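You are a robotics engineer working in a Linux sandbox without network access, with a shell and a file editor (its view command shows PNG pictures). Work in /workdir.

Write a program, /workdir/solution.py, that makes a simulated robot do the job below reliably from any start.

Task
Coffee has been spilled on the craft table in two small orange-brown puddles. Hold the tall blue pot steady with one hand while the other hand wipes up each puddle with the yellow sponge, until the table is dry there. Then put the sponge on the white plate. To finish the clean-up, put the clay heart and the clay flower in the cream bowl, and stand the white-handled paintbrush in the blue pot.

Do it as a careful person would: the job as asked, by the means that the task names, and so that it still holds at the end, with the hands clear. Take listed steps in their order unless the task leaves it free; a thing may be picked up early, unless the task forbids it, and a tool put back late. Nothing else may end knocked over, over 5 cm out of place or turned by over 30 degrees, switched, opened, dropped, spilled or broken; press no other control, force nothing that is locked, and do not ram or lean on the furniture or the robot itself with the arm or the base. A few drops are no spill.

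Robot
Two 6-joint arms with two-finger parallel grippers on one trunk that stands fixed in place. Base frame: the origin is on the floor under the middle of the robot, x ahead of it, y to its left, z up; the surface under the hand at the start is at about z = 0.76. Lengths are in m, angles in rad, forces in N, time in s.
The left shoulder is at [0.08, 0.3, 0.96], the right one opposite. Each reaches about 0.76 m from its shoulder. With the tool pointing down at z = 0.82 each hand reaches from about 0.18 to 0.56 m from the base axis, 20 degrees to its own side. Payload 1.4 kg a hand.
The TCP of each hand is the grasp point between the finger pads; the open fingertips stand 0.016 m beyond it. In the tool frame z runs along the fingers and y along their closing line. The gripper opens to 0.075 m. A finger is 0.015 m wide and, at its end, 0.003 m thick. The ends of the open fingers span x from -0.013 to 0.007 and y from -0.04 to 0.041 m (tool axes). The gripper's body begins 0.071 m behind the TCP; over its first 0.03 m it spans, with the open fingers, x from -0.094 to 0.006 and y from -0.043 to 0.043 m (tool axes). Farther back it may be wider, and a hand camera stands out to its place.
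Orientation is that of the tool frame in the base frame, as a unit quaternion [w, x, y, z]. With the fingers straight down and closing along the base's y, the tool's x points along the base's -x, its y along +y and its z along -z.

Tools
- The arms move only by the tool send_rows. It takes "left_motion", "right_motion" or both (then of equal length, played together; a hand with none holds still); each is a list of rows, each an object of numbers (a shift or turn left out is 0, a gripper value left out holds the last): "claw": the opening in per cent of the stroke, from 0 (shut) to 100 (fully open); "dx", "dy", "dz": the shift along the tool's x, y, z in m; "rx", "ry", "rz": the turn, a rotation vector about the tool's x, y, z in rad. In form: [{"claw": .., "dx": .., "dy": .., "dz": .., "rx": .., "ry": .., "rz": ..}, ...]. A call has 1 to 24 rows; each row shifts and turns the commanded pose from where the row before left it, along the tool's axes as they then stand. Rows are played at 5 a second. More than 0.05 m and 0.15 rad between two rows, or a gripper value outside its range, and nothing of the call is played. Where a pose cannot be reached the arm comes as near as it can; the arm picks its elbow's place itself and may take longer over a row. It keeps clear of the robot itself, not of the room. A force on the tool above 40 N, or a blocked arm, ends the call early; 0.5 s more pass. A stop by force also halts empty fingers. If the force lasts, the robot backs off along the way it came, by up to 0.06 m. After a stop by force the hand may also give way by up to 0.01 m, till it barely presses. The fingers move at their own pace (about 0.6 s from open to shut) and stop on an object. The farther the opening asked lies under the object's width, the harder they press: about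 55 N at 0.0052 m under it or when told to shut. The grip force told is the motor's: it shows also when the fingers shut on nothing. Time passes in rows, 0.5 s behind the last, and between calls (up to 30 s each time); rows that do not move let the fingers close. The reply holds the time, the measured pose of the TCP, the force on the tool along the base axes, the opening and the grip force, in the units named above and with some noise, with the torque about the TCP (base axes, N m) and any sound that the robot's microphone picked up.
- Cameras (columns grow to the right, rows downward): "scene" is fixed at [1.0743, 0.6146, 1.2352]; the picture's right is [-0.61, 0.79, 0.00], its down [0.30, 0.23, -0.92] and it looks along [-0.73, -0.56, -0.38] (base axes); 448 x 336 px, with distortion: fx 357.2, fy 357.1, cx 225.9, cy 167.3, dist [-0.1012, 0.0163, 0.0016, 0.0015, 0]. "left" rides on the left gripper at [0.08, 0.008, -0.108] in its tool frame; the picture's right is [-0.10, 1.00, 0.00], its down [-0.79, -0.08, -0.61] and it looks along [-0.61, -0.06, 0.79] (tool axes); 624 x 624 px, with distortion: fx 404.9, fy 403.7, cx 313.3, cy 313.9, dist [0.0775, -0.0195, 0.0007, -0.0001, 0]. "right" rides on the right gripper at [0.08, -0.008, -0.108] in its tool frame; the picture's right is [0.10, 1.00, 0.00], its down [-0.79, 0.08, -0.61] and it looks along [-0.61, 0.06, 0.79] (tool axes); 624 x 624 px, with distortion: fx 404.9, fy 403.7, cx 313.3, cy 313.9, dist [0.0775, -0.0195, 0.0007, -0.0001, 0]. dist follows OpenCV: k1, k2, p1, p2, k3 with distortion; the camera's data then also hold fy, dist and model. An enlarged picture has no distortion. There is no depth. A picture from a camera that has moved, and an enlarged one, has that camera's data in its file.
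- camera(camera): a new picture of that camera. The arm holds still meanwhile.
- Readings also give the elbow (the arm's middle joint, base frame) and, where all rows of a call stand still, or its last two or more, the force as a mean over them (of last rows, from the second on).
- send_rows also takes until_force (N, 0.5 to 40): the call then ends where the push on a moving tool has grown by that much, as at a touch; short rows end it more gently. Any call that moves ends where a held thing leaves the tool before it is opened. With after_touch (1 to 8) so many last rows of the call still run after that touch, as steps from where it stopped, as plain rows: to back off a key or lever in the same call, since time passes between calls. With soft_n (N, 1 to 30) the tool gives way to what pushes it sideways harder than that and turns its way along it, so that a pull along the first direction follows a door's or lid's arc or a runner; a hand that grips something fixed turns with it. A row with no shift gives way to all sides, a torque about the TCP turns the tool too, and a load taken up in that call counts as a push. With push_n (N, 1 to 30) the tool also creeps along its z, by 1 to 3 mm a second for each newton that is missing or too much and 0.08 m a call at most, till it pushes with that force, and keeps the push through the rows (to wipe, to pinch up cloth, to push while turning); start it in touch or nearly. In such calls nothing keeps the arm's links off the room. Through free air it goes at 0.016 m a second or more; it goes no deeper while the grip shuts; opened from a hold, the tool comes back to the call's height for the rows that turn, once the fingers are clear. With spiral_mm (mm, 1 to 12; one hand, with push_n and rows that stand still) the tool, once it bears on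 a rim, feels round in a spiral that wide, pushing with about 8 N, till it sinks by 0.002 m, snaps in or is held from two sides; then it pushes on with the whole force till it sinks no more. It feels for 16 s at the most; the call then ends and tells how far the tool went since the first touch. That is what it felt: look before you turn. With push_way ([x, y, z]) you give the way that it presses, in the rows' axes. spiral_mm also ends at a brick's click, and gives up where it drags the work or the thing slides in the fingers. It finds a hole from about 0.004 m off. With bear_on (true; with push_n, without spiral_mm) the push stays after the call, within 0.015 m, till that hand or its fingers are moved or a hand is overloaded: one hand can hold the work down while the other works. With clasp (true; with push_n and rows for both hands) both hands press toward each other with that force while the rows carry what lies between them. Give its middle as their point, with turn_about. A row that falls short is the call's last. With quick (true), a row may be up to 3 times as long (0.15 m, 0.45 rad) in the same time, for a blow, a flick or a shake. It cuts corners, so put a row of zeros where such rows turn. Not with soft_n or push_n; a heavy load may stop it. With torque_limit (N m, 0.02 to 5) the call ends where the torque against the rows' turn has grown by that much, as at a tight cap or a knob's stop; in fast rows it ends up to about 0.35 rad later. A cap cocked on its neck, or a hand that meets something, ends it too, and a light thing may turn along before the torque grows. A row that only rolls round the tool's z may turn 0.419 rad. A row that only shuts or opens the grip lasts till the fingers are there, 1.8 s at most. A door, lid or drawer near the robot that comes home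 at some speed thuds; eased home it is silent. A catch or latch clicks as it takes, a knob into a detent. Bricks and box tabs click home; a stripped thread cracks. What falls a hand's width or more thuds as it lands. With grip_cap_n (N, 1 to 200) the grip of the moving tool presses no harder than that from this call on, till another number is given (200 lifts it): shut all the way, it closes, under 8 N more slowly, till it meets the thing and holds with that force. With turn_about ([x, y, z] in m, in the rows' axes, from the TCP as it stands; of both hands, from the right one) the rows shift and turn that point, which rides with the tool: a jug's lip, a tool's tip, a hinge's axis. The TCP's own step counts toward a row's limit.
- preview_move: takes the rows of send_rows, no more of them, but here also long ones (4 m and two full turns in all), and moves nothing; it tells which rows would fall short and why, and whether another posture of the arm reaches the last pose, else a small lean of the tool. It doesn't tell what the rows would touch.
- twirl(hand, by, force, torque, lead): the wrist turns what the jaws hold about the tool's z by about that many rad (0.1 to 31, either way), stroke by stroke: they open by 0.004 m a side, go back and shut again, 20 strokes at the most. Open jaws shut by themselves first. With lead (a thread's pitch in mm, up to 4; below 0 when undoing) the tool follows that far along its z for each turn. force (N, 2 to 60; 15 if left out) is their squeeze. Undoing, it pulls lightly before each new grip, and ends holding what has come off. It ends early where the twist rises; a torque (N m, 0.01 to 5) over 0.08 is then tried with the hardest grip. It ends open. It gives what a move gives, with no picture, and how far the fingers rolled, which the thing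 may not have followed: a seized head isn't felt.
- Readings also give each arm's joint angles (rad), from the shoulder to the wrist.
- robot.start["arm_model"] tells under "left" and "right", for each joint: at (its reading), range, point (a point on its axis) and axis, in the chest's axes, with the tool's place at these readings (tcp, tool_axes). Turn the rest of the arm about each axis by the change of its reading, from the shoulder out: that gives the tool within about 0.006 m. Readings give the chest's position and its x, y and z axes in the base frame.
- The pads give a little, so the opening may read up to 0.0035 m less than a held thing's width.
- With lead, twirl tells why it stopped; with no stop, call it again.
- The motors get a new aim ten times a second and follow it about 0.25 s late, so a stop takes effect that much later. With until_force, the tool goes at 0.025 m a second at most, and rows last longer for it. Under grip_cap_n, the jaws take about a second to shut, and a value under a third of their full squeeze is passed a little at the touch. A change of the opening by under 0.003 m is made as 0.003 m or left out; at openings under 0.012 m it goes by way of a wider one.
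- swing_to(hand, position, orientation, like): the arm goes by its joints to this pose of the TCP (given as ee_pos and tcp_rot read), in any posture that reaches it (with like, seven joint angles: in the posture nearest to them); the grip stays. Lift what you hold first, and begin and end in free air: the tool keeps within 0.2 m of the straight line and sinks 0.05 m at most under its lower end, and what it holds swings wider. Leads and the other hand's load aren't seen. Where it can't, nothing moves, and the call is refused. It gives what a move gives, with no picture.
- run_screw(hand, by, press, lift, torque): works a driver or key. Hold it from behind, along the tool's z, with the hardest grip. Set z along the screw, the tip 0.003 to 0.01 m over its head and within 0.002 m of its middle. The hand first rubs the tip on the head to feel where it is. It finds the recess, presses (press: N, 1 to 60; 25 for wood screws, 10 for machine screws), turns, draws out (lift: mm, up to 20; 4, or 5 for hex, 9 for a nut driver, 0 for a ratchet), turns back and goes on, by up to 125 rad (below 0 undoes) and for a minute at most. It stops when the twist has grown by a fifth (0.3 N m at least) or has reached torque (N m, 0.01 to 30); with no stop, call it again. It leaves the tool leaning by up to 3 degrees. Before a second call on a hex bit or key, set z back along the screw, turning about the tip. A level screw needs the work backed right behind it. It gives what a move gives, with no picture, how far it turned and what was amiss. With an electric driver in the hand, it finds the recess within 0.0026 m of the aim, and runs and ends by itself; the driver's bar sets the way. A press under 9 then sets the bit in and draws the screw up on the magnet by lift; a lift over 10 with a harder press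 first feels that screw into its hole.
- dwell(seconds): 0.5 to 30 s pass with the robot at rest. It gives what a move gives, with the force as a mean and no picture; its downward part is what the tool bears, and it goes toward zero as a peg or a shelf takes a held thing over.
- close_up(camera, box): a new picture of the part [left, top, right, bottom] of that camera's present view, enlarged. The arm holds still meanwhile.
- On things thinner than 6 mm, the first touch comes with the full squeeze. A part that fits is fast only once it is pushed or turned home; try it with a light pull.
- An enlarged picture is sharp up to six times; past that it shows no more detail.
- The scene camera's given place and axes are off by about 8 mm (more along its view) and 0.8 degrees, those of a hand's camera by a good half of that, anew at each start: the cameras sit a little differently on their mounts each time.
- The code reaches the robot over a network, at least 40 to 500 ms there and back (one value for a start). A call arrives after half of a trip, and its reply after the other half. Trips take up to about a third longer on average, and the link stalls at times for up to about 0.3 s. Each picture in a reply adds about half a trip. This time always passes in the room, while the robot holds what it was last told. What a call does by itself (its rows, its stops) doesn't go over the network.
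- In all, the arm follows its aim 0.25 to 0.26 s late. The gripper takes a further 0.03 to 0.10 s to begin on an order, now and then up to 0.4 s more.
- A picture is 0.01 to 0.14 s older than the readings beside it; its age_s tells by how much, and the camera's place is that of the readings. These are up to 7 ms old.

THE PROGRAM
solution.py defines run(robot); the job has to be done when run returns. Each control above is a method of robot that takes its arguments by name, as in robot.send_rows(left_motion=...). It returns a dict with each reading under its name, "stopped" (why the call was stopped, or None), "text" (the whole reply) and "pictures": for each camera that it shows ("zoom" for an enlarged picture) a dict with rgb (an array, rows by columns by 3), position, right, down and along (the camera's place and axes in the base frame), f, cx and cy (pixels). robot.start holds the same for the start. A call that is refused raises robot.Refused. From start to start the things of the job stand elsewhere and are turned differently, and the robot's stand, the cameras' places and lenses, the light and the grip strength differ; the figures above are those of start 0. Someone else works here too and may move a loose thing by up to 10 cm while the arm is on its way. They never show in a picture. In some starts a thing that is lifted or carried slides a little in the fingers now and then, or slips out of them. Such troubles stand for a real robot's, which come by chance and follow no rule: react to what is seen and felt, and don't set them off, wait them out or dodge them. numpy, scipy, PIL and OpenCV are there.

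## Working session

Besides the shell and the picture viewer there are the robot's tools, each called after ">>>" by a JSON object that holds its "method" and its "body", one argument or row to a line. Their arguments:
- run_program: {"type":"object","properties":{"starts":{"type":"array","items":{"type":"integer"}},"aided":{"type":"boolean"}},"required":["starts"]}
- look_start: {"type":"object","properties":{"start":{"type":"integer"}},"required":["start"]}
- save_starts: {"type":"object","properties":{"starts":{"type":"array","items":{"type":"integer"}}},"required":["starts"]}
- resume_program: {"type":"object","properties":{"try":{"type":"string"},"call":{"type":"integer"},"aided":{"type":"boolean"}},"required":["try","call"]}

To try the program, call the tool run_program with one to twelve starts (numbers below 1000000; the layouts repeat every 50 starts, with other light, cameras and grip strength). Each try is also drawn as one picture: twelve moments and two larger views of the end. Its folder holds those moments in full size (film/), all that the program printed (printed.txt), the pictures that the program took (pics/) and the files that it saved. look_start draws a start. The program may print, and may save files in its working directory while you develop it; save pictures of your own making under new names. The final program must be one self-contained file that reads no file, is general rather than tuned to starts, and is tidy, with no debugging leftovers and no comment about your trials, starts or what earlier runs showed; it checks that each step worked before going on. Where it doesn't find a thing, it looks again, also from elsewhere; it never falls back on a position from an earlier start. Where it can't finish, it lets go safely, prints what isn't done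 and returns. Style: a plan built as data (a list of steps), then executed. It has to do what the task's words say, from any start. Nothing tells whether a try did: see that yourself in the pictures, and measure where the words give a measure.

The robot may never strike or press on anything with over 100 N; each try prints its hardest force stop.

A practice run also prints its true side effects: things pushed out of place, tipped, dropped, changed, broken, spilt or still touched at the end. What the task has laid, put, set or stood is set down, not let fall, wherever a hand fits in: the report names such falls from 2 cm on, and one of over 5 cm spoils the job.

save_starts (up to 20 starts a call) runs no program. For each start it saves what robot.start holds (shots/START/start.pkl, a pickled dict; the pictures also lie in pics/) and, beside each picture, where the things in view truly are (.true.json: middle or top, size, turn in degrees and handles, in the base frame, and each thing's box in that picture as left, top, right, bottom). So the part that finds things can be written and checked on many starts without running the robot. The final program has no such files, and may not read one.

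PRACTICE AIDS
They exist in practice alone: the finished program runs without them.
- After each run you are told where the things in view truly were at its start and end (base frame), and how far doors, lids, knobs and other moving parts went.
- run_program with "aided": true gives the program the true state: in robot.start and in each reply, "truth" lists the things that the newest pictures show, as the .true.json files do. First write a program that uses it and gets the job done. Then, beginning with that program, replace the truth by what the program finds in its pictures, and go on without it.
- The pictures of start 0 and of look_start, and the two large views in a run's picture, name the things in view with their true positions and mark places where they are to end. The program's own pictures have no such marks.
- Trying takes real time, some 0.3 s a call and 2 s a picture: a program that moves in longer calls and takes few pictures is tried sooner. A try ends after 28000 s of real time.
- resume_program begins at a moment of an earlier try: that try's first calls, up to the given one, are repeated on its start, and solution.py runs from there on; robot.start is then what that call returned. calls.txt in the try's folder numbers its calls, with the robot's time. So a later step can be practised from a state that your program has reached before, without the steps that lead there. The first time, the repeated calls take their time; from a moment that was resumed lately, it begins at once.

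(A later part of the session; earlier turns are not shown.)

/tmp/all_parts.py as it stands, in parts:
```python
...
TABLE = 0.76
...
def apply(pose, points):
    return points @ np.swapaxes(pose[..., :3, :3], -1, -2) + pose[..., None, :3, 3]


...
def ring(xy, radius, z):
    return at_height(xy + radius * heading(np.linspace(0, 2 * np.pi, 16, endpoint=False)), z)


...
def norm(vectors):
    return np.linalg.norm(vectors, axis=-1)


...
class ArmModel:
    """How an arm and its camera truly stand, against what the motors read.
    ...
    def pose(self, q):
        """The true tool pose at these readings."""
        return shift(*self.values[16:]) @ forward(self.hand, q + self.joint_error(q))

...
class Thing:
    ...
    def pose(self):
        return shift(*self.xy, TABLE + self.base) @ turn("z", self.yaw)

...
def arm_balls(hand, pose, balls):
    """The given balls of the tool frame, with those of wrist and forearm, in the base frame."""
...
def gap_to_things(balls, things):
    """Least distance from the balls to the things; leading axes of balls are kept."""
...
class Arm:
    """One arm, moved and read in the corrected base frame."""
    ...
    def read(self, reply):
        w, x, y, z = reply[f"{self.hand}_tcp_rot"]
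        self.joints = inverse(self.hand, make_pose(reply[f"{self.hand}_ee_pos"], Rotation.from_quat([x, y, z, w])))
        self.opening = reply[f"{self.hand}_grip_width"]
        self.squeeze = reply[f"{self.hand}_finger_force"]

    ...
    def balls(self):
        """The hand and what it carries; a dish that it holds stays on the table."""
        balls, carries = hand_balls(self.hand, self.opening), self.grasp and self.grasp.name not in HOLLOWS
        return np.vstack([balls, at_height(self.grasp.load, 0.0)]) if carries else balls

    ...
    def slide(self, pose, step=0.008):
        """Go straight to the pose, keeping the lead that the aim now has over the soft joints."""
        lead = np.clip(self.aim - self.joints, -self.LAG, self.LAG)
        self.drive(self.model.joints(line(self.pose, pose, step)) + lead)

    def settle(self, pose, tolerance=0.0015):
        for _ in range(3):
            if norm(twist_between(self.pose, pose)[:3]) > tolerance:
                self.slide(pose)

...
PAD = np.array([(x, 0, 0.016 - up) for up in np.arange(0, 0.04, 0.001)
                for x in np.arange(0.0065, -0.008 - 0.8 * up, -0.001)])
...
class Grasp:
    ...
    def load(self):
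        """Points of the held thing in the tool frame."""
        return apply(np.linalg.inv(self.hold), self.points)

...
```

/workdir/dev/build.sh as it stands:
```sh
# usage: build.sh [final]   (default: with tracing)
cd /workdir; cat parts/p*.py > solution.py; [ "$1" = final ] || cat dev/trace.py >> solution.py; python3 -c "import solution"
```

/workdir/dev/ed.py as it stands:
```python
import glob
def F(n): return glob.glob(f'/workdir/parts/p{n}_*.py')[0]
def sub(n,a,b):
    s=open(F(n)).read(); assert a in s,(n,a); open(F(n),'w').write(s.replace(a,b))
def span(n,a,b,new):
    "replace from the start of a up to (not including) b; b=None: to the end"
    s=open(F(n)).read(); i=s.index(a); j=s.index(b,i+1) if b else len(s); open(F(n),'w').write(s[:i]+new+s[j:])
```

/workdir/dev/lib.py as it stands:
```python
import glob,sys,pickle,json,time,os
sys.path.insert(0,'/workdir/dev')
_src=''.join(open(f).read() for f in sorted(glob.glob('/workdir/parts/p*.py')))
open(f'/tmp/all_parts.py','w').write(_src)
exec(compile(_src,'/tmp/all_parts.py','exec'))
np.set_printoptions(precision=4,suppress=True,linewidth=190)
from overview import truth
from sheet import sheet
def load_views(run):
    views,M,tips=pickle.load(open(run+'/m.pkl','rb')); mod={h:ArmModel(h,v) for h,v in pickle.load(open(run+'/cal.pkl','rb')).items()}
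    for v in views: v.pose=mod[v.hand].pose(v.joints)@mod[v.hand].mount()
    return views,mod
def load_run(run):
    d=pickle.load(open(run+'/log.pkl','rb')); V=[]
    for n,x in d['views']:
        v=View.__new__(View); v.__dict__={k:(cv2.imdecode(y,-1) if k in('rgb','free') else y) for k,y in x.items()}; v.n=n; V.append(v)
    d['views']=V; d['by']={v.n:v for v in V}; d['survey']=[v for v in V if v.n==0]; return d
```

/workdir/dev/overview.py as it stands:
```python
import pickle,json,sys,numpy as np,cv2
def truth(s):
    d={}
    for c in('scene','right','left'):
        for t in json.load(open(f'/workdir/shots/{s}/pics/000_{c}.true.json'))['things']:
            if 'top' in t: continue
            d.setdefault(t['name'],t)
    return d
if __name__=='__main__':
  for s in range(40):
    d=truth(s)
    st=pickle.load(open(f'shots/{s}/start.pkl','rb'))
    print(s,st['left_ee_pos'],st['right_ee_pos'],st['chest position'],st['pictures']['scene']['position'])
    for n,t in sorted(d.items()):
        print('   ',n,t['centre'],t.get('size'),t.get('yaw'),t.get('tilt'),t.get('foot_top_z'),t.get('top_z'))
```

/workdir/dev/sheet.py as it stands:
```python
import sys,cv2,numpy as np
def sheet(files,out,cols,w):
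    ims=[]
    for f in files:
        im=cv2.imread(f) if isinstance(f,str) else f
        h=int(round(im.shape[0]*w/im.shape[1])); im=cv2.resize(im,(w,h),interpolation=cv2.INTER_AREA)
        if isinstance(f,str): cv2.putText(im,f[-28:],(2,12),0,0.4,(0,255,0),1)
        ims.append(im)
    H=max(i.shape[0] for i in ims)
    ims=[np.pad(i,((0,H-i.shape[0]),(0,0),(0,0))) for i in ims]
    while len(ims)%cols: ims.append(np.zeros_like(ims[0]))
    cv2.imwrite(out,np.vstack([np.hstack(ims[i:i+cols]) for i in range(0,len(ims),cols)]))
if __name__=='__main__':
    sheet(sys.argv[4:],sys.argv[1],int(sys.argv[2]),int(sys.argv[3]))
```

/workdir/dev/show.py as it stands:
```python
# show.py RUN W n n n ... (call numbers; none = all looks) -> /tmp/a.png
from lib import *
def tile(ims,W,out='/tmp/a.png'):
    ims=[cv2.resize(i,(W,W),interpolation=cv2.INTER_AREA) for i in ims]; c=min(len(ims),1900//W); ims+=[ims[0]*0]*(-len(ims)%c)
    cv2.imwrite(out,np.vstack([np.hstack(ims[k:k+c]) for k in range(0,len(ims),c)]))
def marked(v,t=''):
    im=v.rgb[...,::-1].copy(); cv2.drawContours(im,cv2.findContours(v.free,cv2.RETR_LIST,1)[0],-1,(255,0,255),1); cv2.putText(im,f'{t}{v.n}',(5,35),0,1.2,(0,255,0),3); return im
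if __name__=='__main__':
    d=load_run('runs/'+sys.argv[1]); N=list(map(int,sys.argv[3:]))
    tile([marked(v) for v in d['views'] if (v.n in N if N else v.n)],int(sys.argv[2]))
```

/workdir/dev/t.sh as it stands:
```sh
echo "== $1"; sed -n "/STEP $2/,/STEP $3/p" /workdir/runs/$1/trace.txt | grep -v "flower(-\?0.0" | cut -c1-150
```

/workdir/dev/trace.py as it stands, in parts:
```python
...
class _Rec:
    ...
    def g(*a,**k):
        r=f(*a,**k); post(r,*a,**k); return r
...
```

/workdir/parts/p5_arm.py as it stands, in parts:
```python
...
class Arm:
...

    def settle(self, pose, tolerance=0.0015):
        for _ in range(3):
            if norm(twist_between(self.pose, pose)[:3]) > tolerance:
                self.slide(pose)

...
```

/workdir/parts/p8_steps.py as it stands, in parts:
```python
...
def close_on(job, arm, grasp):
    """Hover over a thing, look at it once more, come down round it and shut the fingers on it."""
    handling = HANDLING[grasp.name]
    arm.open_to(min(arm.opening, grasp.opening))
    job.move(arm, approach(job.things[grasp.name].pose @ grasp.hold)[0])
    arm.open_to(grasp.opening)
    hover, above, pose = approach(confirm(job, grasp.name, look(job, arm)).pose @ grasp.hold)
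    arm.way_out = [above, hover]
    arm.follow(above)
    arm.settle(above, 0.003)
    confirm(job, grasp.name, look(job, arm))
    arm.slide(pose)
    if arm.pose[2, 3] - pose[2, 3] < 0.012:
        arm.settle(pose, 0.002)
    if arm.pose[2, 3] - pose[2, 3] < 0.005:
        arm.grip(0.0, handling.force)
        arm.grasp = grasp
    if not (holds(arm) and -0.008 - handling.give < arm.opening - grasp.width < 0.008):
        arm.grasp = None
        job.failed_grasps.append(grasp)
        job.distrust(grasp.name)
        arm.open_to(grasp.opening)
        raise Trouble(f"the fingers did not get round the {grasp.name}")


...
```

View /tmp/a.png

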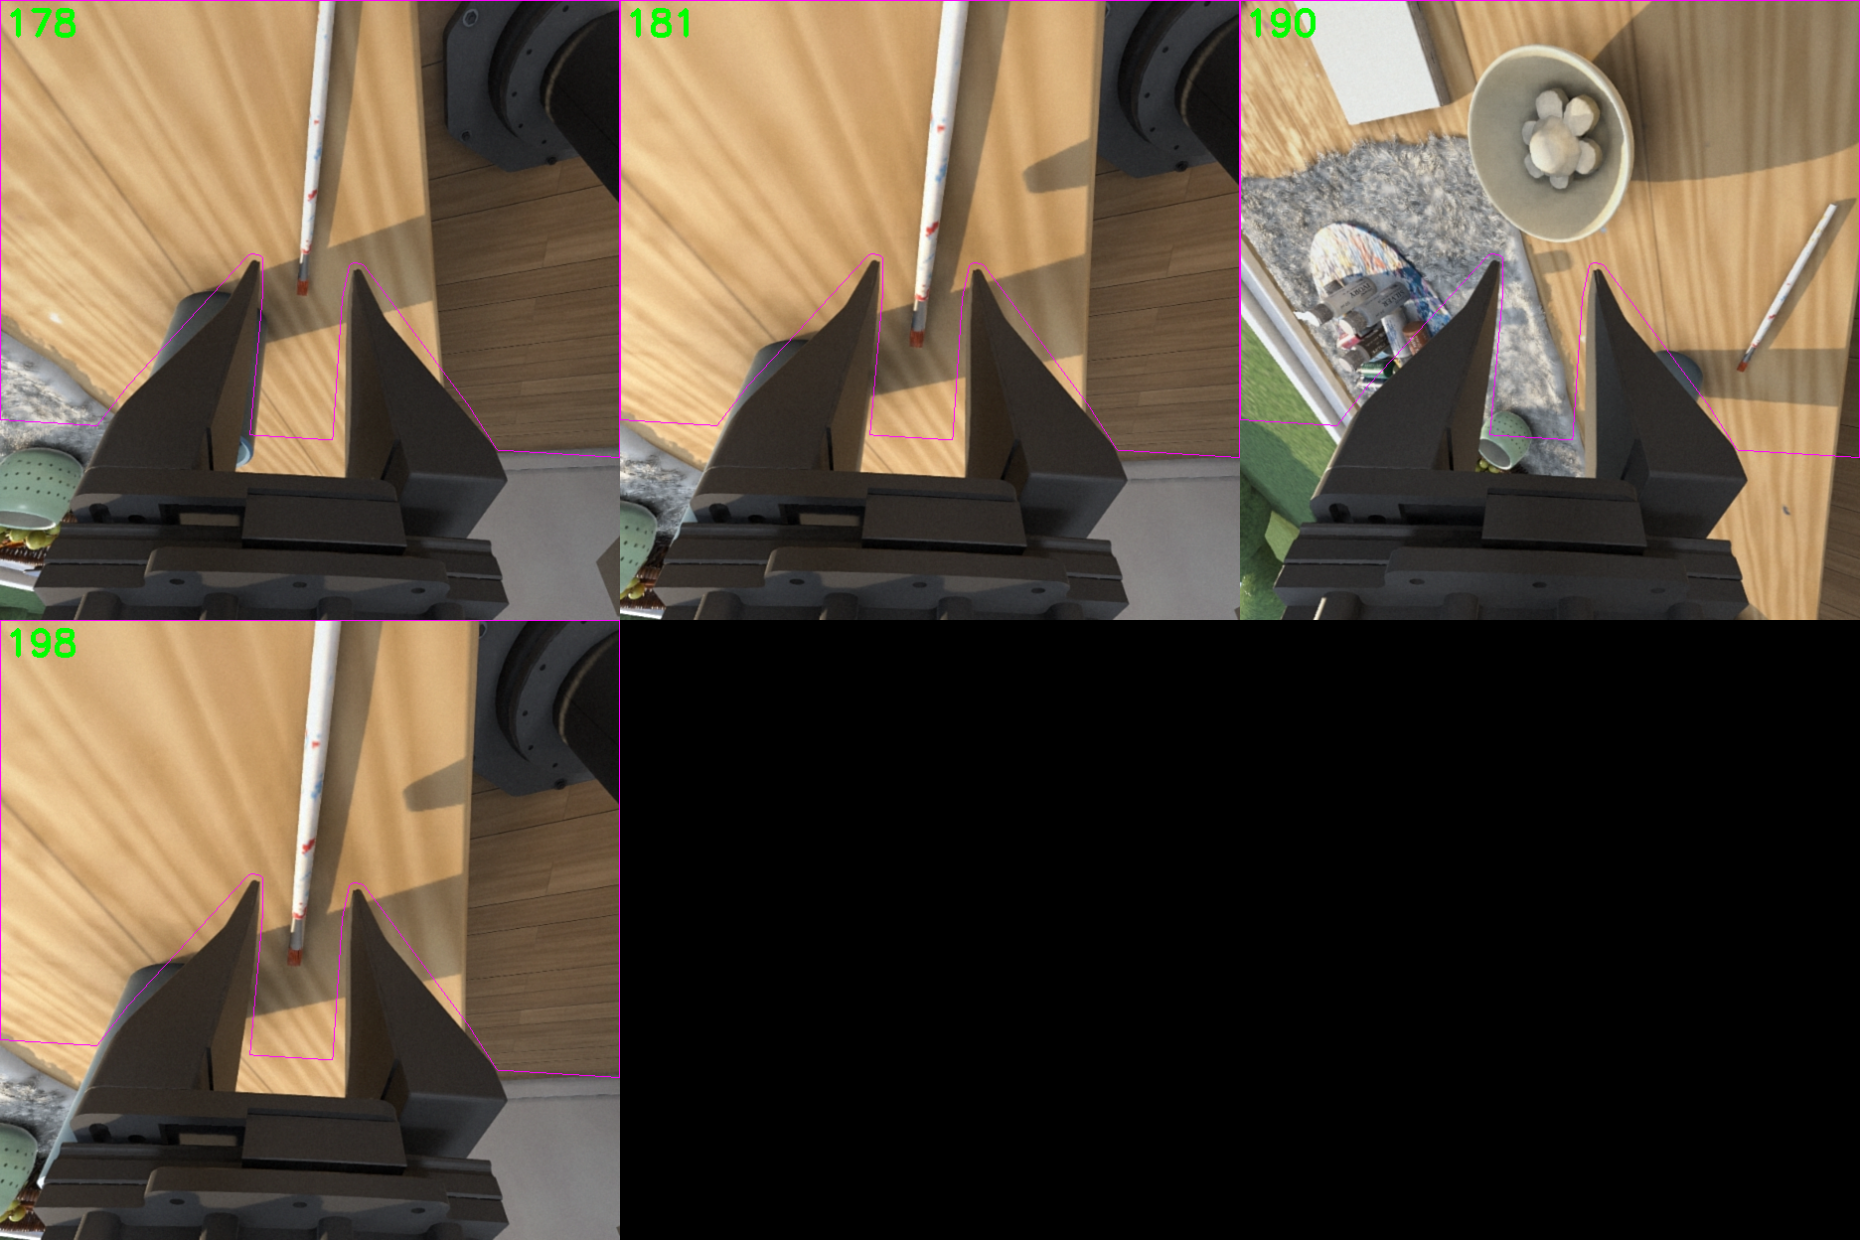

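```bash
cd /workdir && cat > /tmp/q.py <<'E'
import sys; sys.path.insert(0,'dev')
from lib import *
for run,calls in(('032_start228',(180,182,183,185,199,202)),('029_start178',(175,177))):
    d=pickle.load(open(f'runs/{run}/log.pkl','rb'))
    a=Arm.__new__(Arm); a.hand='right'; a.model=ArmModel('right',d['cal']['right']); a.grasp=None
    T={}
    for n,(name,kw,rep) in enumerate(d['log'],1):
        for t in rep.get('truth') or []:
            if isinstance(t,dict) and 'centre' in t: T[t['name']]=t
        if n in calls:
            a.read(rep); pot=Thing('pot',np.array(T['brush pot']['centre'][:2]),0.); bowl=Thing('bowl',np.array(T['cereal bowl']['centre'][:2]),0.)
            B=arm_balls('right',a.pose,a.balls); g=gap_to_things(B[:,None],[pot]); k=g.argmin()
            rim=apply(np.linalg.inv(a.pose),ring(pot.xy,.035,TABLE+.095)); j=norm(rim-a.balls[k,:3]).argmin()
            print(run,n,'pot gap',g[k].round(4),a.balls[k],'rim in tool',rim[j],'bowl',gap_to_things(B,[bowl]).round(3),'tips',(apply(a.pose,PAD)[:,2].min()-TABLE).round(4),T['brush pot']['centre'],T['brush pot'].get('tilt'))
E
python /tmp/q.py; ls runs/032_start228/film; grep -n "^18[0-6] " runs/032_start228/calls.txt
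```

```text
032_start228 180 pot gap 0.0131 [-0.0815 -0.029  -0.058   0.0125] rim in tool [-0.0889 -0.0439 -0.0364] bowl 0.134 tips 0.0266 [0.504, -0.181, 0.808] 0
032_start228 182 pot gap 0.004 [-0.0815 -0.0288 -0.058   0.0125] rim in tool [-0.0899 -0.0424 -0.0482] bowl 0.126 tips 0.0132 [0.506, -0.18, 0.808] 0
032_start228 183 pot gap 0.0031 [-0.0815 -0.0288 -0.058   0.0125] rim in tool [-0.0897 -0.0415 -0.0488] bowl 0.122 tips 0.011 [0.508, -0.179, 0.808] 0
032_start228 185 pot gap 0.0034 [-0.0815 -0.0288 -0.058   0.0125] rim in tool [-0.09   -0.0418 -0.0489] bowl 0.122 tips 0.0108 [0.508, -0.179, 0.808] 0
032_start228 199 pot gap 0.0064 [-0.0815 -0.029  -0.058   0.0125] rim in tool [-0.0952 -0.0453 -0.0573] bowl 0.125 tips 0.0051 [0.508, -0.178, 0.808] 0
032_start228 202 pot gap 0.007 [-0.0815 -0.029  -0.058   0.0125] rim in tool [-0.0955 -0.0459 -0.0572] bowl 0.125 tips 0.0046 [0.508, -0.178, 0.808] 0
029_start178 175 pot gap 0.01 [-0.0815 -0.0289 -0.058   0.0125] rim in tool [-0.0855 -0.0418 -0.038 ] bowl 0.134 tips 0.026 [0.5, -0.182, 0.808] 0
029_start178 177 pot gap 0.0003 [-0.0815 -0.0288 -0.058   0.0125] rim in tool [-0.086  -0.0382 -0.0478] bowl 0.124 tips 0.0142 [0.502, -0.181, 0.808] 0
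00_0s.png
01_26s.png
02_44s.png
03_102s.png
04_122s.png
05_164s.png
06_195s.png
07_243s.png
08_291s.png
09_370s.png
10_433s.png
11_528s.png
180:180 430.5 s send_rows
181:181 430.9 s camera
182:182 433.5 s send_rows
183:183 434.7 s send_rows
184:184 436.0 s send_rows
185:185 437.2 s send_rows
186:186 440.5 s send_rows
```

```bash
cd /workdir && cat > /tmp/e.py <<'E'
import sys; sys.path.insert(0,'dev')
from ed import *
sub(5,'''    def settle(self, pose, tolerance=0.0015):
        for _ in range(3):''','''    def settle(self, pose, tolerance, tries=3):
        for _ in range(tries):''')
sub(8,'''    arm.slide(pose)
    if arm.pose[2, 3] - pose[2, 3] < 0.012:
        arm.settle(pose, 0.002)''','''    arm.settle(pose, 0.012, tries=2)
    if arm.pose[2, 3] - pose[2, 3] < 0.012:     # else the hand has come down on something
        arm.settle(pose, 0.002)''')
E
python /tmp/e.py; grep -n "settle(" parts/*.py; sh dev/build.sh
```

```text
parts/p5_arm.py:94:    def settle(self, pose, tolerance, tries=3):
parts/p8_steps.py:30:    arm.settle(above, 0.003)
parts/p8_steps.py:32:    arm.settle(pose, 0.012, tries=2)
parts/p8_steps.py:34:        arm.settle(pose, 0.002)
parts/p8_steps.py:81:    arm.settle(eased, 0.002)
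parts/p8_steps.py:126:    arm.settle(way[2], 0.002)
parts/p8_steps.py:138:        arm.settle(shift(z=0.002) @ end, 0.003)
```

>>> {"method": "run_program", "body": {
  "starts": [216,209,210,211,212,214,215,217,219,220,221,223],
  "aided": true
}}

```text
start 216: the program ran to its end; ended at 464 s after 208 calls; force stops 0; side effects: none; picture: runs/034_start216/film.png
truly, at the start (base frame, m): brush pot middle [0.586, -0.099, 0.808], turned 167.0 degrees; sponge middle [0.545, 0.156, 0.776]; side plate middle [0.614, 0.373, 0.77], turned 64.0 degrees; clay heart middle [0.63, -0.274, 0.766], turned -139.0 degrees; cereal bowl middle [0.63, -0.413, 0.794], turned -78.0 degrees; clay flower middle [0.681, -0.13, 0.777], turned 180.0 degrees; flat paintbrush middle [0.446, -0.202, 0.764], turned -87.0 degrees; brush pot top [0.586, -0.099, 0.764], turned 167.0 degrees
truly, at the end (base frame, m): brush pot middle [0.568, -0.076, 0.808], turned 171.0 degrees; sponge middle [0.613, 0.373, 0.782]; side plate middle [0.614, 0.373, 0.77], turned 64.0 degrees; cereal bowl middle [0.63, -0.413, 0.794], turned -78.0 degrees; clay flower middle [0.635, -0.414, 0.798], turned 134.0 degrees; flat paintbrush middle [0.576, -0.057, 0.845], turned 62.0 degrees; brush pot top [0.568, -0.076, 0.764], turned 171.0 degrees
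truly, parts that move: left table drawer slides from 0 (shut) to 330 (open) mm: 0 at the start, 0 to 0 on the way, 0 at the end; right table drawer slides from 0 (shut) to 330 (open) mm: 0 at the start, 0 to 0 on the way, 0 at the end; silver bottle flip lid turns from 0 (shut) to 150 (open) degrees: -0 at the start, -0 to -0 on the way, -0 at the end; raw sienna bottle flip lid turns from 0 (shut) to 150 (open) degrees: 0 at the start, 0 to 0 on the way, 0 at the end
All done.
cpu 62 MB 372

start 209: the program ran to its end; ended at 398 s after 193 calls; force stops 0; side effects: none; picture: runs/034_start209/film.png
truly, at the start (base frame, m): brush pot middle [0.523, -0.221, 0.808], turned 170.0 degrees; sponge middle [0.498, 0.14, 0.776]; side plate middle [0.58, 0.352, 0.77], turned 170.0 degrees; clay heart middle [0.627, -0.273, 0.766], turned 140.0 degrees; cereal bowl middle [0.525, -0.424, 0.794], turned -4.0 degrees; clay flower middle [0.616, -0.074, 0.777], turned 82.0 degrees; flat paintbrush middle [0.403, -0.25, 0.764], turned -91.0 degrees; brush pot top [0.523, -0.221, 0.764], turned 170.0 degrees; fine paintbrush middle [0.48, -0.733, 0.764], turned -89.0 degrees
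truly, at the end (base frame, m): brush pot middle [0.522, -0.221, 0.808], turned 170.0 degrees; sponge middle [0.581, 0.353, 0.782]; side plate middle [0.58, 0.352, 0.77], turned 170.0 degrees; cereal bowl middle [0.525, -0.424, 0.794], turned -4.0 degrees; clay flower middle [0.526, -0.422, 0.798], turned 56.0 degrees; flat paintbrush middle [0.536, -0.205, 0.845], turned 56.0 degrees; brush pot top [0.522, -0.221, 0.764], turned 170.0 degrees; right table drawer middle [0.579, -0.34, 0.653], slid to 0.0 (shut 0.0, open 0.33)
truly, parts that move: left table drawer slides from 0 (shut) to 330 (open) mm: 0 at the start, 0 to 0 on the way, 0 at the end; right table drawer slides from 0 (shut) to 330 (open) mm: 0 at the start, 0 to 0 on the way, 0 at the end; silver bottle flip lid turns from 0 (shut) to 150 (open) degrees: -0 at the start, -0 to -0 on the way, -0 at the end; raw sienna bottle flip lid turns from 0 (shut) to 150 (open) degrees: 0 at the start, 0 to 0 on the way, 0 at the end
All done.
cpu 55 MB 396

start 210: the program ran to its end; ended at 398 s after 191 calls; force stops 0; side effects: none; picture: runs/034_start210/film.png
truly, at the start (base frame, m): brush pot middle [0.481, -0.109, 0.808], turned -20.0 degrees; sponge middle [0.486, 0.131, 0.776]; side plate middle [0.546, 0.418, 0.77], turned 158.0 degrees; clay heart middle [0.642, -0.196, 0.766], turned 163.0 degrees; cereal bowl middle [0.479, -0.376, 0.794], turned -24.0 degrees; clay flower middle [0.617, -0.08, 0.777], turned 131.0 degrees; flat paintbrush middle [0.397, -0.152, 0.764], turned -83.0 degrees; brush pot top [0.481, -0.109, 0.764], turned -20.0 degrees
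truly, at the end (base frame, m): brush pot middle [0.483, -0.11, 0.808], turned -23.0 degrees; sponge middle [0.546, 0.42, 0.782]; side plate middle [0.546, 0.418, 0.77], turned 158.0 degrees; clay heart middle [0.482, -0.379, 0.774], turned 107.0 degrees; cereal bowl middle [0.479, -0.377, 0.794], turned -23.0 degrees; clay flower middle [0.482, -0.38, 0.798], turned 74.0 degrees; flat paintbrush middle [0.496, -0.093, 0.845], turned 61.0 degrees; brush pot top [0.483, -0.11, 0.764], turned -23.0 degrees; right table drawer middle [0.579, -0.34, 0.653], slid to 0.0 (shut 0.0, open 0.33); red paint dish middle [0.6, -0.63, 0.773], turned 180.0 degrees
truly, parts that move: left table drawer slides from 0 (shut) to 330 (open) mm: 0 at the start, 0 to 0 on the way, 0 at the end; right table drawer slides from 0 (shut) to 330 (open) mm: 0 at the start, 0 to 0 on the way, 0 at the end; silver bottle flip lid turns from 0 (shut) to 150 (open) degrees: -0 at the start, -0 to -0 on the way, -0 at the end; raw sienna bottle flip lid turns from 0 (shut) to 150 (open) degrees: 0 at the start, 0 to 0 on the way, 0 at the end; snow white bottle flip lid turns from 0 (shut) to 150 (open) degrees: -0 at the start, -0 to -0 on the way, -0 at the end; golden yellow bottle flip lid turns from 0 (shut) to 150 (open) degrees: 0 at the start, 0 to 0 on the way, 0 at the end
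All done.
cpu 56 MB 372

start 211: the program ran to its end; ended at 455 s after 185 calls; force stops 0; side effects: none; picture: runs/034_start211/film.png
truly, at the start (base frame, m): brush pot middle [0.378, -0.087, 0.808], turned 12.0 degrees; sponge middle [0.448, 0.14, 0.776]; side plate middle [0.431, 0.319, 0.77], turned -62.0 degrees; clay heart middle [0.54, -0.198, 0.766], turned 167.0 degrees; cereal bowl middle [0.472, -0.425, 0.794], turned -176.0 degrees; clay flower middle [0.563, -0.077, 0.777], turned 140.0 degrees; flat paintbrush middle [0.351, -0.231, 0.764], turned -115.0 degrees; brush pot top [0.378, -0.087, 0.764], turned 12.0 degrees
truly, at the end (base frame, m): brush pot middle [0.379, -0.088, 0.808], turned 8.0 degrees; sponge middle [0.434, 0.322, 0.782]; side plate middle [0.431, 0.319, 0.77], turned -62.0 degrees; clay heart middle [0.472, -0.423, 0.774], turned -169.0 degrees; cereal bowl middle [0.472, -0.425, 0.794], turned -176.0 degrees; clay flower middle [0.474, -0.428, 0.798], turned 57.0 degrees; flat paintbrush middle [0.36, -0.08, 0.845], turned 148.0 degrees; brush pot top [0.379, -0.088, 0.764], turned 8.0 degrees; right table drawer middle [0.529, -0.34, 0.653], slid to 0.0 (shut 0.0, open 0.33); red paint dish middle [0.55, -0.63, 0.773], turned 180.0 degrees; fine paintbrush middle [0.43, -0.733, 0.764], turned -89.0 degrees
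truly, parts that move: left table drawer slides from 0 (shut) to 330 (open) mm: 0 at the start, 0 to 0 on the way, 0 at the end; silver bottle flip lid turns from 0 (shut) to 150 (open) degrees: -0 at the start, -0 to -0 on the way, -0 at the end; raw sienna bottle flip lid turns from 0 (shut) to 150 (open) degrees: 0 at the start, 0 to 0 on the way, 0 at the end; snow white bottle flip lid turns from 0 (shut) to 150 (open) degrees: -0 at the start, -0 to -0 on the way, -0 at the end; right table drawer slides from 0 (shut) to 330 (open) mm: 0 at the start, 0 to 0 on the way, 0 at the end
All done.
cpu 62 MB 385

start 212: the program ran to its end; ended at 566 s after 221 calls; force stops 0; side effects: none; picture: runs/034_start212/film.png
truly, at the start (base frame, m): brush pot middle [0.39, -0.074, 0.808], turned 163.0 degrees; sponge middle [0.517, 0.143, 0.776]; side plate middle [0.459, 0.366, 0.77], turned -153.0 degrees; clay heart middle [0.628, -0.19, 0.766], turned 91.0 degrees; cereal bowl middle [0.437, -0.386, 0.794], turned 41.0 degrees; clay flower middle [0.61, -0.09, 0.777], turned -106.0 degrees; flat paintbrush middle [0.485, -0.239, 0.764], turned 16.0 degrees; brush pot top [0.39, -0.074, 0.764], turned 163.0 degrees
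truly, at the end (base frame, m): brush pot middle [0.401, -0.07, 0.808], turned 146.0 degrees; sponge middle [0.458, 0.366, 0.782]; side plate middle [0.459, 0.366, 0.77], turned -153.0 degrees; clay heart middle [0.443, -0.39, 0.774], turned 77.0 degrees; cereal bowl middle [0.437, -0.386, 0.794], turned 41.0 degrees; clay flower middle [0.439, -0.381, 0.798], turned -124.0 degrees; flat paintbrush middle [0.422, -0.074, 0.845], turned -6.0 degrees; brush pot top [0.401, -0.07, 0.764], turned 146.0 degrees; right table drawer middle [0.579, -0.34, 0.653], slid to 0.0 (shut 0.0, open 0.33); red paint dish middle [0.6, -0.63, 0.773], turned 180.0 degrees
truly, parts that move: left table drawer slides from 0 (shut) to 330 (open) mm: 0 at the start, 0 to 0 on the way, 0 at the end; right table drawer slides from 0 (shut) to 330 (open) mm: 0 at the start, 0 to 0 on the way, 0 at the end; silver bottle flip lid turns from 0 (shut) to 150 (open) degrees: -0 at the start, -0 to -0 on the way, -0 at the end; raw sienna bottle flip lid turns from 0 (shut) to 150 (open) degrees: 0 at the start, 0 to 0 on the way, 0 at the end; snow white bottle flip lid turns from 0 (shut) to 150 (open) degrees: -0 at the start, -0 to -0 on the way, -0 at the end
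hold the pot steady: the fingers did not get round the pot
put the clay heart in the bowl: the heart is not seen where it was
All done.
cpu 80 MB 396

start 214: the program ran to its end; ended at 410 s after 195 calls; force stops 0; side effects: none; picture: runs/034_start214/film.png
truly, at the start (base frame, m): brush pot middle [0.401, -0.111, 0.808], turned -155.0 degrees; sponge middle [0.433, 0.151, 0.776]; side plate middle [0.538, 0.349, 0.77], turned -8.0 degrees; clay heart middle [0.569, -0.166, 0.766], turned 104.0 degrees; cereal bowl middle [0.557, -0.359, 0.794], turned 176.0 degrees; clay flower middle [0.552, -0.064, 0.777], turned 176.0 degrees; flat paintbrush middle [0.323, -0.246, 0.764], turned -85.0 degrees; brush pot top [0.401, -0.111, 0.764], turned -155.0 degrees
truly, at the end (base frame, m): brush pot middle [0.401, -0.111, 0.808], turned -155.0 degrees; sponge middle [0.538, 0.35, 0.782]; side plate middle [0.538, 0.349, 0.77], turned -8.0 degrees; cereal bowl middle [0.557, -0.359, 0.794], turned 176.0 degrees; clay flower middle [0.56, -0.356, 0.798], turned -152.0 degrees; flat paintbrush middle [0.415, -0.095, 0.845], turned 54.0 degrees; brush pot top [0.401, -0.111, 0.764], turned -155.0 degrees; right table drawer middle [0.529, -0.34, 0.653], slid to 0.0 (shut 0.0, open 0.33); red paint dish middle [0.55, -0.63, 0.773], turned 180.0 degrees; fine paintbrush middle [0.43, -0.733, 0.764], turned -89.0 degrees
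truly, parts that move: left table drawer slides from 0 (shut) to 330 (open) mm: 0 at the start, 0 to 0 on the way, 0 at the end; right table drawer slides from 0 (shut) to 330 (open) mm: 0 at the start, 0 to 0 on the way, 0 at the end; silver bottle flip lid turns from 0 (shut) to 150 (open) degrees: -0 at the start, -0 to -0 on the way, -0 at the end; raw sienna bottle flip lid turns from 0 (shut) to 150 (open) degrees: 0 at the start, 0 to 0 on the way, 0 at the end
stand the paintbrush in the pot: the brush has swivelled in the fingers
All done.
cpu 60 MB 378

start 215: the program ran to its end; ended at 440 s after 190 calls; force stops 0; side effects: none; picture: runs/034_start215/film.png
truly, at the start (base frame, m): brush pot middle [0.477, -0.147, 0.808], turned -130.0 degrees; sponge middle [0.547, 0.09, 0.776]; side plate middle [0.481, 0.259, 0.77], turned -4.0 degrees; clay heart middle [0.69, -0.275, 0.766], turned 180.0 degrees; cereal bowl middle [0.455, -0.416, 0.794], turned -88.0 degrees; clay flower middle [0.647, -0.116, 0.777], turned -3.0 degrees; flat paintbrush middle [0.476, -0.244, 0.764], turned 15.0 degrees; brush pot top [0.477, -0.147, 0.764], turned -130.0 degrees
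truly, at the end (base frame, m): brush pot middle [0.483, -0.141, 0.808], turned -141.0 degrees; sponge middle [0.478, 0.258, 0.782]; side plate middle [0.481, 0.259, 0.77], turned -4.0 degrees; clay heart middle [0.456, -0.414, 0.774], turned -120.0 degrees; cereal bowl middle [0.456, -0.417, 0.794], turned -88.0 degrees; clay flower middle [0.456, -0.416, 0.798], turned 46.0 degrees; flat paintbrush middle [0.492, -0.121, 0.845], turned 61.0 degrees; brush pot top [0.483, -0.141, 0.764], turned -141.0 degrees
truly, parts that move: left table drawer slides from 0 (shut) to 330 (open) mm: 0 at the start, 0 to 0 on the way, 0 at the end; right table drawer slides from 0 (shut) to 330 (open) mm: 0 at the start, 0 to 0 on the way, 0 at the end; raw sienna bottle flip lid turns from 0 (shut) to 150 (open) degrees: 0 at the start, 0 to 0 on the way, 0 at the end; golden yellow bottle flip lid turns from 0 (shut) to 150 (open) degrees: 0 at the start, 0 to 0 on the way, 0 at the end; snow white bottle flip lid turns from 0 (shut) to 150 (open) degrees: -0 at the start, -0 to -0 on the way, -0 at the end; silver bottle flip lid turns from 0 (shut) to 150 (open) degrees: -0 at the start, -0 to -0 on the way, -0 at the end
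All done.
cpu 53 MB 394

start 217: the program ran to its end; ended at 499 s after 210 calls; force stops 0; side effects: none; picture: runs/034_start217/film.png
truly, at the start (base frame, m): brush pot middle [0.434, -0.096, 0.808], turned -58.0 degrees; sponge middle [0.484, 0.128, 0.776]; side plate middle [0.465, 0.332, 0.77], turned -50.0 degrees; clay heart middle [0.64, -0.225, 0.766], turned 180.0 degrees; cereal bowl middle [0.556, -0.462, 0.794], turned -55.0 degrees; clay flower middle [0.599, -0.124, 0.777], turned 168.0 degrees; flat paintbrush middle [0.463, -0.295, 0.764], turned 16.0 degrees; brush pot top [0.434, -0.096, 0.764], turned -58.0 degrees
truly, at the end (base frame, m): brush pot middle [0.437, -0.091, 0.808], turned -61.0 degrees; sponge middle [0.467, 0.333, 0.782]; side plate middle [0.465, 0.332, 0.77], turned -50.0 degrees; cereal bowl middle [0.556, -0.462, 0.794], turned -55.0 degrees; clay flower middle [0.557, -0.466, 0.798], turned 132.0 degrees; flat paintbrush middle [0.444, -0.071, 0.845], turned 64.0 degrees; brush pot top [0.437, -0.091, 0.764], turned -61.0 degrees; right table drawer middle [0.579, -0.34, 0.653], slid to 0.0 (shut 0.0, open 0.33)
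truly, parts that move: left table drawer slides from 0 (shut) to 330 (open) mm: 0 at the start, 0 to 0 on the way, 0 at the end; right table drawer slides from 0 (shut) to 330 (open) mm: 0 at the start, 0 to 0 on the way, 0 at the end; silver bottle flip lid turns from 0 (shut) to 150 (open) degrees: -0 at the start, -0 to -0 on the way, -0 at the end; raw sienna bottle flip lid turns from 0 (shut) to 150 (open) degrees: 0 at the start, 0 to 0 on the way, 0 at the end; snow white bottle flip lid turns from 0 (shut) to 150 (open) degrees: -0 at the start, -0 to -0 on the way, -0 at the end
put the clay flower in the bowl: the pot is not seen where it was
put the clay flower in the bowl: the pot is not seen where it was
All done.
cpu 69 MB 397

start 219: the program ran to its end; ended at 445 s after 186 calls; force stops 0; side effects: none; picture: runs/034_start219/film.png
truly, at the start (base frame, m): brush pot middle [0.464, -0.201, 0.808], turned -26.0 degrees; sponge middle [0.498, 0.09, 0.776]; side plate middle [0.452, 0.35, 0.77], turned 44.0 degrees; clay heart middle [0.64, -0.275, 0.766], turned 180.0 degrees; cereal bowl middle [0.527, -0.446, 0.794], turned 94.0 degrees; clay flower middle [0.608, -0.166, 0.777], turned -86.0 degrees; flat paintbrush middle [0.487, -0.268, 0.764], turned 180.0 degrees; brush pot top [0.464, -0.201, 0.764], turned -26.0 degrees
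truly, at the end (base frame, m): brush pot middle [0.466, -0.194, 0.808], turned -34.0 degrees; sponge middle [0.455, 0.351, 0.782]; side plate middle [0.452, 0.35, 0.77], turned 44.0 degrees; clay heart middle [0.528, -0.446, 0.774], turned -107.0 degrees; cereal bowl middle [0.527, -0.446, 0.794], turned 94.0 degrees; clay flower middle [0.531, -0.449, 0.798], turned 162.0 degrees; flat paintbrush middle [0.466, -0.216, 0.845], turned -96.0 degrees; brush pot top [0.466, -0.194, 0.764], turned -34.0 degrees; right table drawer middle [0.579, -0.39, 0.653], slid to 0.0 (shut 0.0, open 0.33)
truly, parts that move: left table drawer slides from 0 (shut) to 330 (open) mm: 0 at the start, 0 to 0 on the way, 0 at the end; right table drawer slides from 0 (shut) to 330 (open) mm: 0 at the start, 0 to 0 on the way, 0 at the end; silver bottle flip lid turns from 0 (shut) to 150 (open) degrees: -0 at the start, -0 to -0 on the way, -0 at the end; raw sienna bottle flip lid turns from 0 (shut) to 150 (open) degrees: 0 at the start, 0 to 0 on the way, 0 at the end
All done.
cpu 52 MB 389

start 220: the program ran to its end; ended at 408 s after 178 calls; force stops 0; side effects: none; picture: runs/034_start220/film.png
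truly, at the start (base frame, m): brush pot middle [0.438, -0.105, 0.808], turned 19.0 degrees; sponge middle [0.439, 0.131, 0.776]; side plate middle [0.388, 0.333, 0.77], turned -107.0 degrees; clay heart middle [0.59, -0.225, 0.766], turned 180.0 degrees; cereal bowl middle [0.457, -0.396, 0.794], turned 133.0 degrees; clay flower middle [0.471, -0.221, 0.777], turned -127.0 degrees; flat paintbrush middle [0.352, -0.145, 0.764], turned 76.0 degrees; brush pot top [0.438, -0.105, 0.764], turned 19.0 degrees
truly, at the end (base frame, m): brush pot middle [0.442, -0.103, 0.808], turned 15.0 degrees; sponge middle [0.392, 0.337, 0.782]; side plate middle [0.388, 0.333, 0.77], turned -107.0 degrees; clay heart middle [0.459, -0.396, 0.774], turned 178.0 degrees; cereal bowl middle [0.457, -0.396, 0.794], turned 133.0 degrees; clay flower middle [0.452, -0.4, 0.798], turned -121.0 degrees; flat paintbrush middle [0.462, -0.11, 0.845], turned -3.0 degrees; brush pot top [0.442, -0.103, 0.764], turned 15.0 degrees; right table drawer middle [0.529, -0.34, 0.653], slid to 0.0 (shut 0.0, open 0.33); red paint dish middle [0.55, -0.63, 0.773], turned 180.0 degrees; fine paintbrush middle [0.43, -0.733, 0.764], turned -89.0 degrees
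truly, parts that move: left table drawer slides from 0 (shut) to 330 (open) mm: 0 at the start, 0 to 0 on the way, 0 at the end; right table drawer slides from 0 (shut) to 330 (open) mm: 0 at the start, 0 to 0 on the way, 0 at the end; silver bottle flip lid turns from 0 (shut) to 150 (open) degrees: -0 at the start, -0 to -0 on the way, -0 at the end; raw sienna bottle flip lid turns from 0 (shut) to 150 (open) degrees: 0 at the start, 0 to 0 on the way, 0 at the end
All done.
cpu 57 MB 370

start 221: the program ran to its end; ended at 460 s after 213 calls; force stops 0; side effects: none; picture: runs/034_start221/film.png
truly, at the start (base frame, m): brush pot middle [0.511, -0.091, 0.808], turned -43.0 degrees; sponge middle [0.487, 0.193, 0.776]; side plate middle [0.583, 0.467, 0.77], turned 14.0 degrees; clay heart middle [0.64, -0.175, 0.766], turned 180.0 degrees; cereal bowl middle [0.551, -0.403, 0.794], turned -7.0 degrees; clay flower middle [0.618, -0.034, 0.777], turned -88.0 degrees; flat paintbrush middle [0.43, -0.175, 0.764], turned 94.0 degrees; brush pot top [0.511, -0.091, 0.764], turned -43.0 degrees
truly, at the end (base frame, m): brush pot middle [0.516, -0.089, 0.808], turned -51.0 degrees; sponge middle [0.581, 0.467, 0.782]; side plate middle [0.583, 0.467, 0.77], turned 14.0 degrees; cereal bowl middle [0.551, -0.403, 0.794], turned -7.0 degrees; clay flower middle [0.55, -0.399, 0.798], turned -139.0 degrees; flat paintbrush middle [0.528, -0.073, 0.845], turned 61.0 degrees; brush pot top [0.516, -0.089, 0.764], turned -51.0 degrees; fine paintbrush middle [0.48, -0.683, 0.764], turned -89.0 degrees; right table drawer middle [0.579, -0.29, 0.653], slid to 0.0 (shut 0.0, open 0.33)
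truly, parts that move: left table drawer slides from 0 (shut) to 330 (open) mm: 0 at the start, 0 to 0 on the way, 0 at the end; right table drawer slides from 0 (shut) to 330 (open) mm: 0 at the start, 0 to 0 on the way, 0 at the end; silver bottle flip lid turns from 0 (shut) to 150 (open) degrees: -0 at the start, -0 to -0 on the way, -0 at the end; raw sienna bottle flip lid turns from 0 (shut) to 150 (open) degrees: 0 at the start, 0 to 0 on the way, 0 at the end; snow white bottle flip lid turns from 0 (shut) to 150 (open) degrees: -0 at the start, -0 to -0 on the way, -0 at the end
All done.
cpu 69 MB 394

start 223: the program ran to its end; ended at 494 s after 233 calls; force stops 0; side effects: sponge tipped; picture: runs/034_start223/film.png
truly, at the start (base frame, m): brush pot middle [0.39, -0.065, 0.808], turned 100.0 degrees; sponge middle [0.499, 0.13, 0.776]; side plate middle [0.457, 0.394, 0.77], turned 85.0 degrees; clay heart middle [0.64, -0.225, 0.766], turned 180.0 degrees; cereal bowl middle [0.53, -0.367, 0.794], turned -91.0 degrees; clay flower middle [0.619, -0.053, 0.777], turned 125.0 degrees; flat paintbrush middle [0.378, -0.245, 0.764], turned -113.0 degrees; brush pot top [0.39, -0.065, 0.764], turned 100.0 degrees
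truly, at the end (base frame, m): brush pot middle [0.39, -0.065, 0.808], turned 100.0 degrees; sponge middle [0.455, 0.396, 0.799]; side plate middle [0.457, 0.394, 0.77], turned 85.0 degrees; cereal bowl middle [0.53, -0.367, 0.794], turned -91.0 degrees; clay flower middle [0.53, -0.369, 0.798], turned 13.0 degrees; flat paintbrush middle [0.373, -0.053, 0.845], turned 143.0 degrees; brush pot top [0.39, -0.065, 0.764], turned 100.0 degrees; right table drawer middle [0.579, -0.34, 0.653], slid to 0.0 (shut 0.0, open 0.33)
truly, parts that move: left table drawer slides from 0 (shut) to 330 (open) mm: 0 at the start, 0 to 0 on the way, 0 at the end; right table drawer slides from 0 (shut) to 330 (open) mm: 0 at the start, 0 to 0 on the way, 0 at the end; silver bottle flip lid turns from 0 (shut) to 150 (open) degrees: -0 at the start, -0 to -0 on the way, -0 at the end; raw sienna bottle flip lid turns from 0 (shut) to 150 (open) degrees: 0 at the start, 0 to 0 on the way, 0 at the end
put the sponge on the plate: the sponge is not seen in its place
put the sponge on the plate: the sponge is nowhere to be seen
Not done: put the sponge on the plate
cpu 71 MB 394
```

```bash
cd /workdir && sh dev/t.sh 034_start223 "take the sp" "put the clay h" | head -60; grep camera runs/034_start223/calls.txt | sed -n 13,28p | awk '{printf $1" "}'; python dev/show.py 034_start223 470 $(grep camera runs/034_start223/calls.txt | sed -n 13,24p | awk '{printf $1" "}')
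```

```text
== 034_start223
[28] STEP take the sponge
[30] grasp sponge left w60 tilt40 c0.2 [-0.005  0.   ]
[33]    see sponge(0.504,0.128,6) s0.83 v1.00
[33]    see sponge(0.503,0.133,6) s0.83 v1.00
[36]    see sponge(0.504,0.135,6) s0.52 v0.90
[36]    see sponge(0.493,0.134,5) s0.51 v0.95
[41]    TRUTH moved sponge [0.498 0.141 0.787] [0.495 0.13  0.793] None None
[41]    held w27.2 F7.1
[42]    inhand sponge [-11.   0. -20.] tilt None 0 w 0.0272 at [0.465 0.124 0.878]
[42] STEP hold the pot steady
[43] grasp pot right w5 tilt0 c0.0 [-0.025 -0.024]
[46]    see pot(0.391,-0.063,0) s1.10 v0.86
[49]    see pot(0.392,-0.065,0) s1.13 v0.67
[51]    held w9.0 F20.1
[51] STEP wipe the puddles dry
[56]    inhand sponge [-14.  -1. -19.] tilt None 17 w 0.0272 at [0.463 0.081 0.859]
[58]    inhand sponge [-10.   1. -23.] tilt None 4 w 0.0272 at [0.499 0.008 0.794]
[60]    inhand sponge [-13.  -0. -20.] tilt None 3 w 0.0272 at [0.522 0.029 0.793]
[63]    inhand sponge [-16.  -0. -17.] tilt None 40 w 0.0272 at [0.347 0.126 1.005]
[64]    wet 0
[67]    inhand sponge [-13.  -4. -22.] tilt None 18 w 0.0272 at [0.489 0.09  0.954]
[69]    inhand sponge [-14.   2. -22.] tilt None 0 w 0.0272 at [0.615 0.078 0.795]
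[75]    wet 0
[75] STEP let go of the pot
[79] STEP put the sponge on the plate
[83]    inhand sponge [-10.  -2. -20.] tilt None 1 w 0.0272 at [0.451 0.393 0.838]
[84]    see plate(0.468,0.404,0) s0.77 v0.28
[86]    see plate(0.467,0.403,0) s0.77 v0.27
[88]    see plate(0.468,0.405,0) s0.69 v0.24
[89]      slide miss [ 0.6 -0.3  0.5]
[90]      slide miss [-0.7  0.3 -0.1]
[91]      slide miss [1.3 0.6 0.8]
[92]      slide miss [2.1 0.4 4.5]
[94]      slide miss [-0.5 -0.  -1. ]
[95]    TRUTH moved sponge [0.454 0.395 0.799] [0.455 0.404 0.8  ] None None
[96]    TRUTH moved sponge [0.455 0.404 0.8  ] [0.455 0.396 0.799] None None
[98]    see plate(0.457,0.391,0) s0.71 v0.79
[98]    see plate(0.453,0.365,0) s0.36 v0.85
[98]    see sponge(0.459,0.264,93) s0.31 v0.97
[100]    see plate(0.454,0.393,0) s0.79 v0.77
[100]    see plate(0.458,0.363,0) s0.37 v0.85
[100]    see sponge(0.461,0.400,176) s0.28 v0.98
[102]    see plate(0.455,0.393,0) s0.72 v0.77
[102]    see plate(0.455,0.366,0) s0.35 v0.84
[102]    see sponge(0.467,0.265,94) s0.29 v1.00
[104]    see plate(0.457,0.393,0) s0.73 v0.76
[104]    see plate(0.452,0.332,0) s0.34 v0.89
[104]    see sponge(0.405,0.344,179) s0.27 v0.99
put the sponge on the plate: the sponge is not seen in its place
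[106]    see plate(0.458,0.396,0) s0.84 v1.00
[108]    see plate(0.459,0.392,0) s0.74 v0.79
[108]    see plate(0.453,0.324,0) s0.33 v0.83
[108]    see sponge(0.429,0.263,86) s0.27 v0.87
[110]    see plate(0.459,0.395,0) s0.77 v0.76
[110]    see plate(0.473,0.507,0) s0.42 v0.56
[110]    see sponge(0.458,0.262,93) s0.38 v0.73
[112]    see plate(0.459,0.391,0) s0.67 v0.78
[112]    see plate(0.453,0.324,0) s0.33 v0.83
[112]    see sponge(0.453,0.401,176) s0.30 v0.97
33 36 46 49 64 75 84 86 88 98 100 102 104 106 108 110 
```

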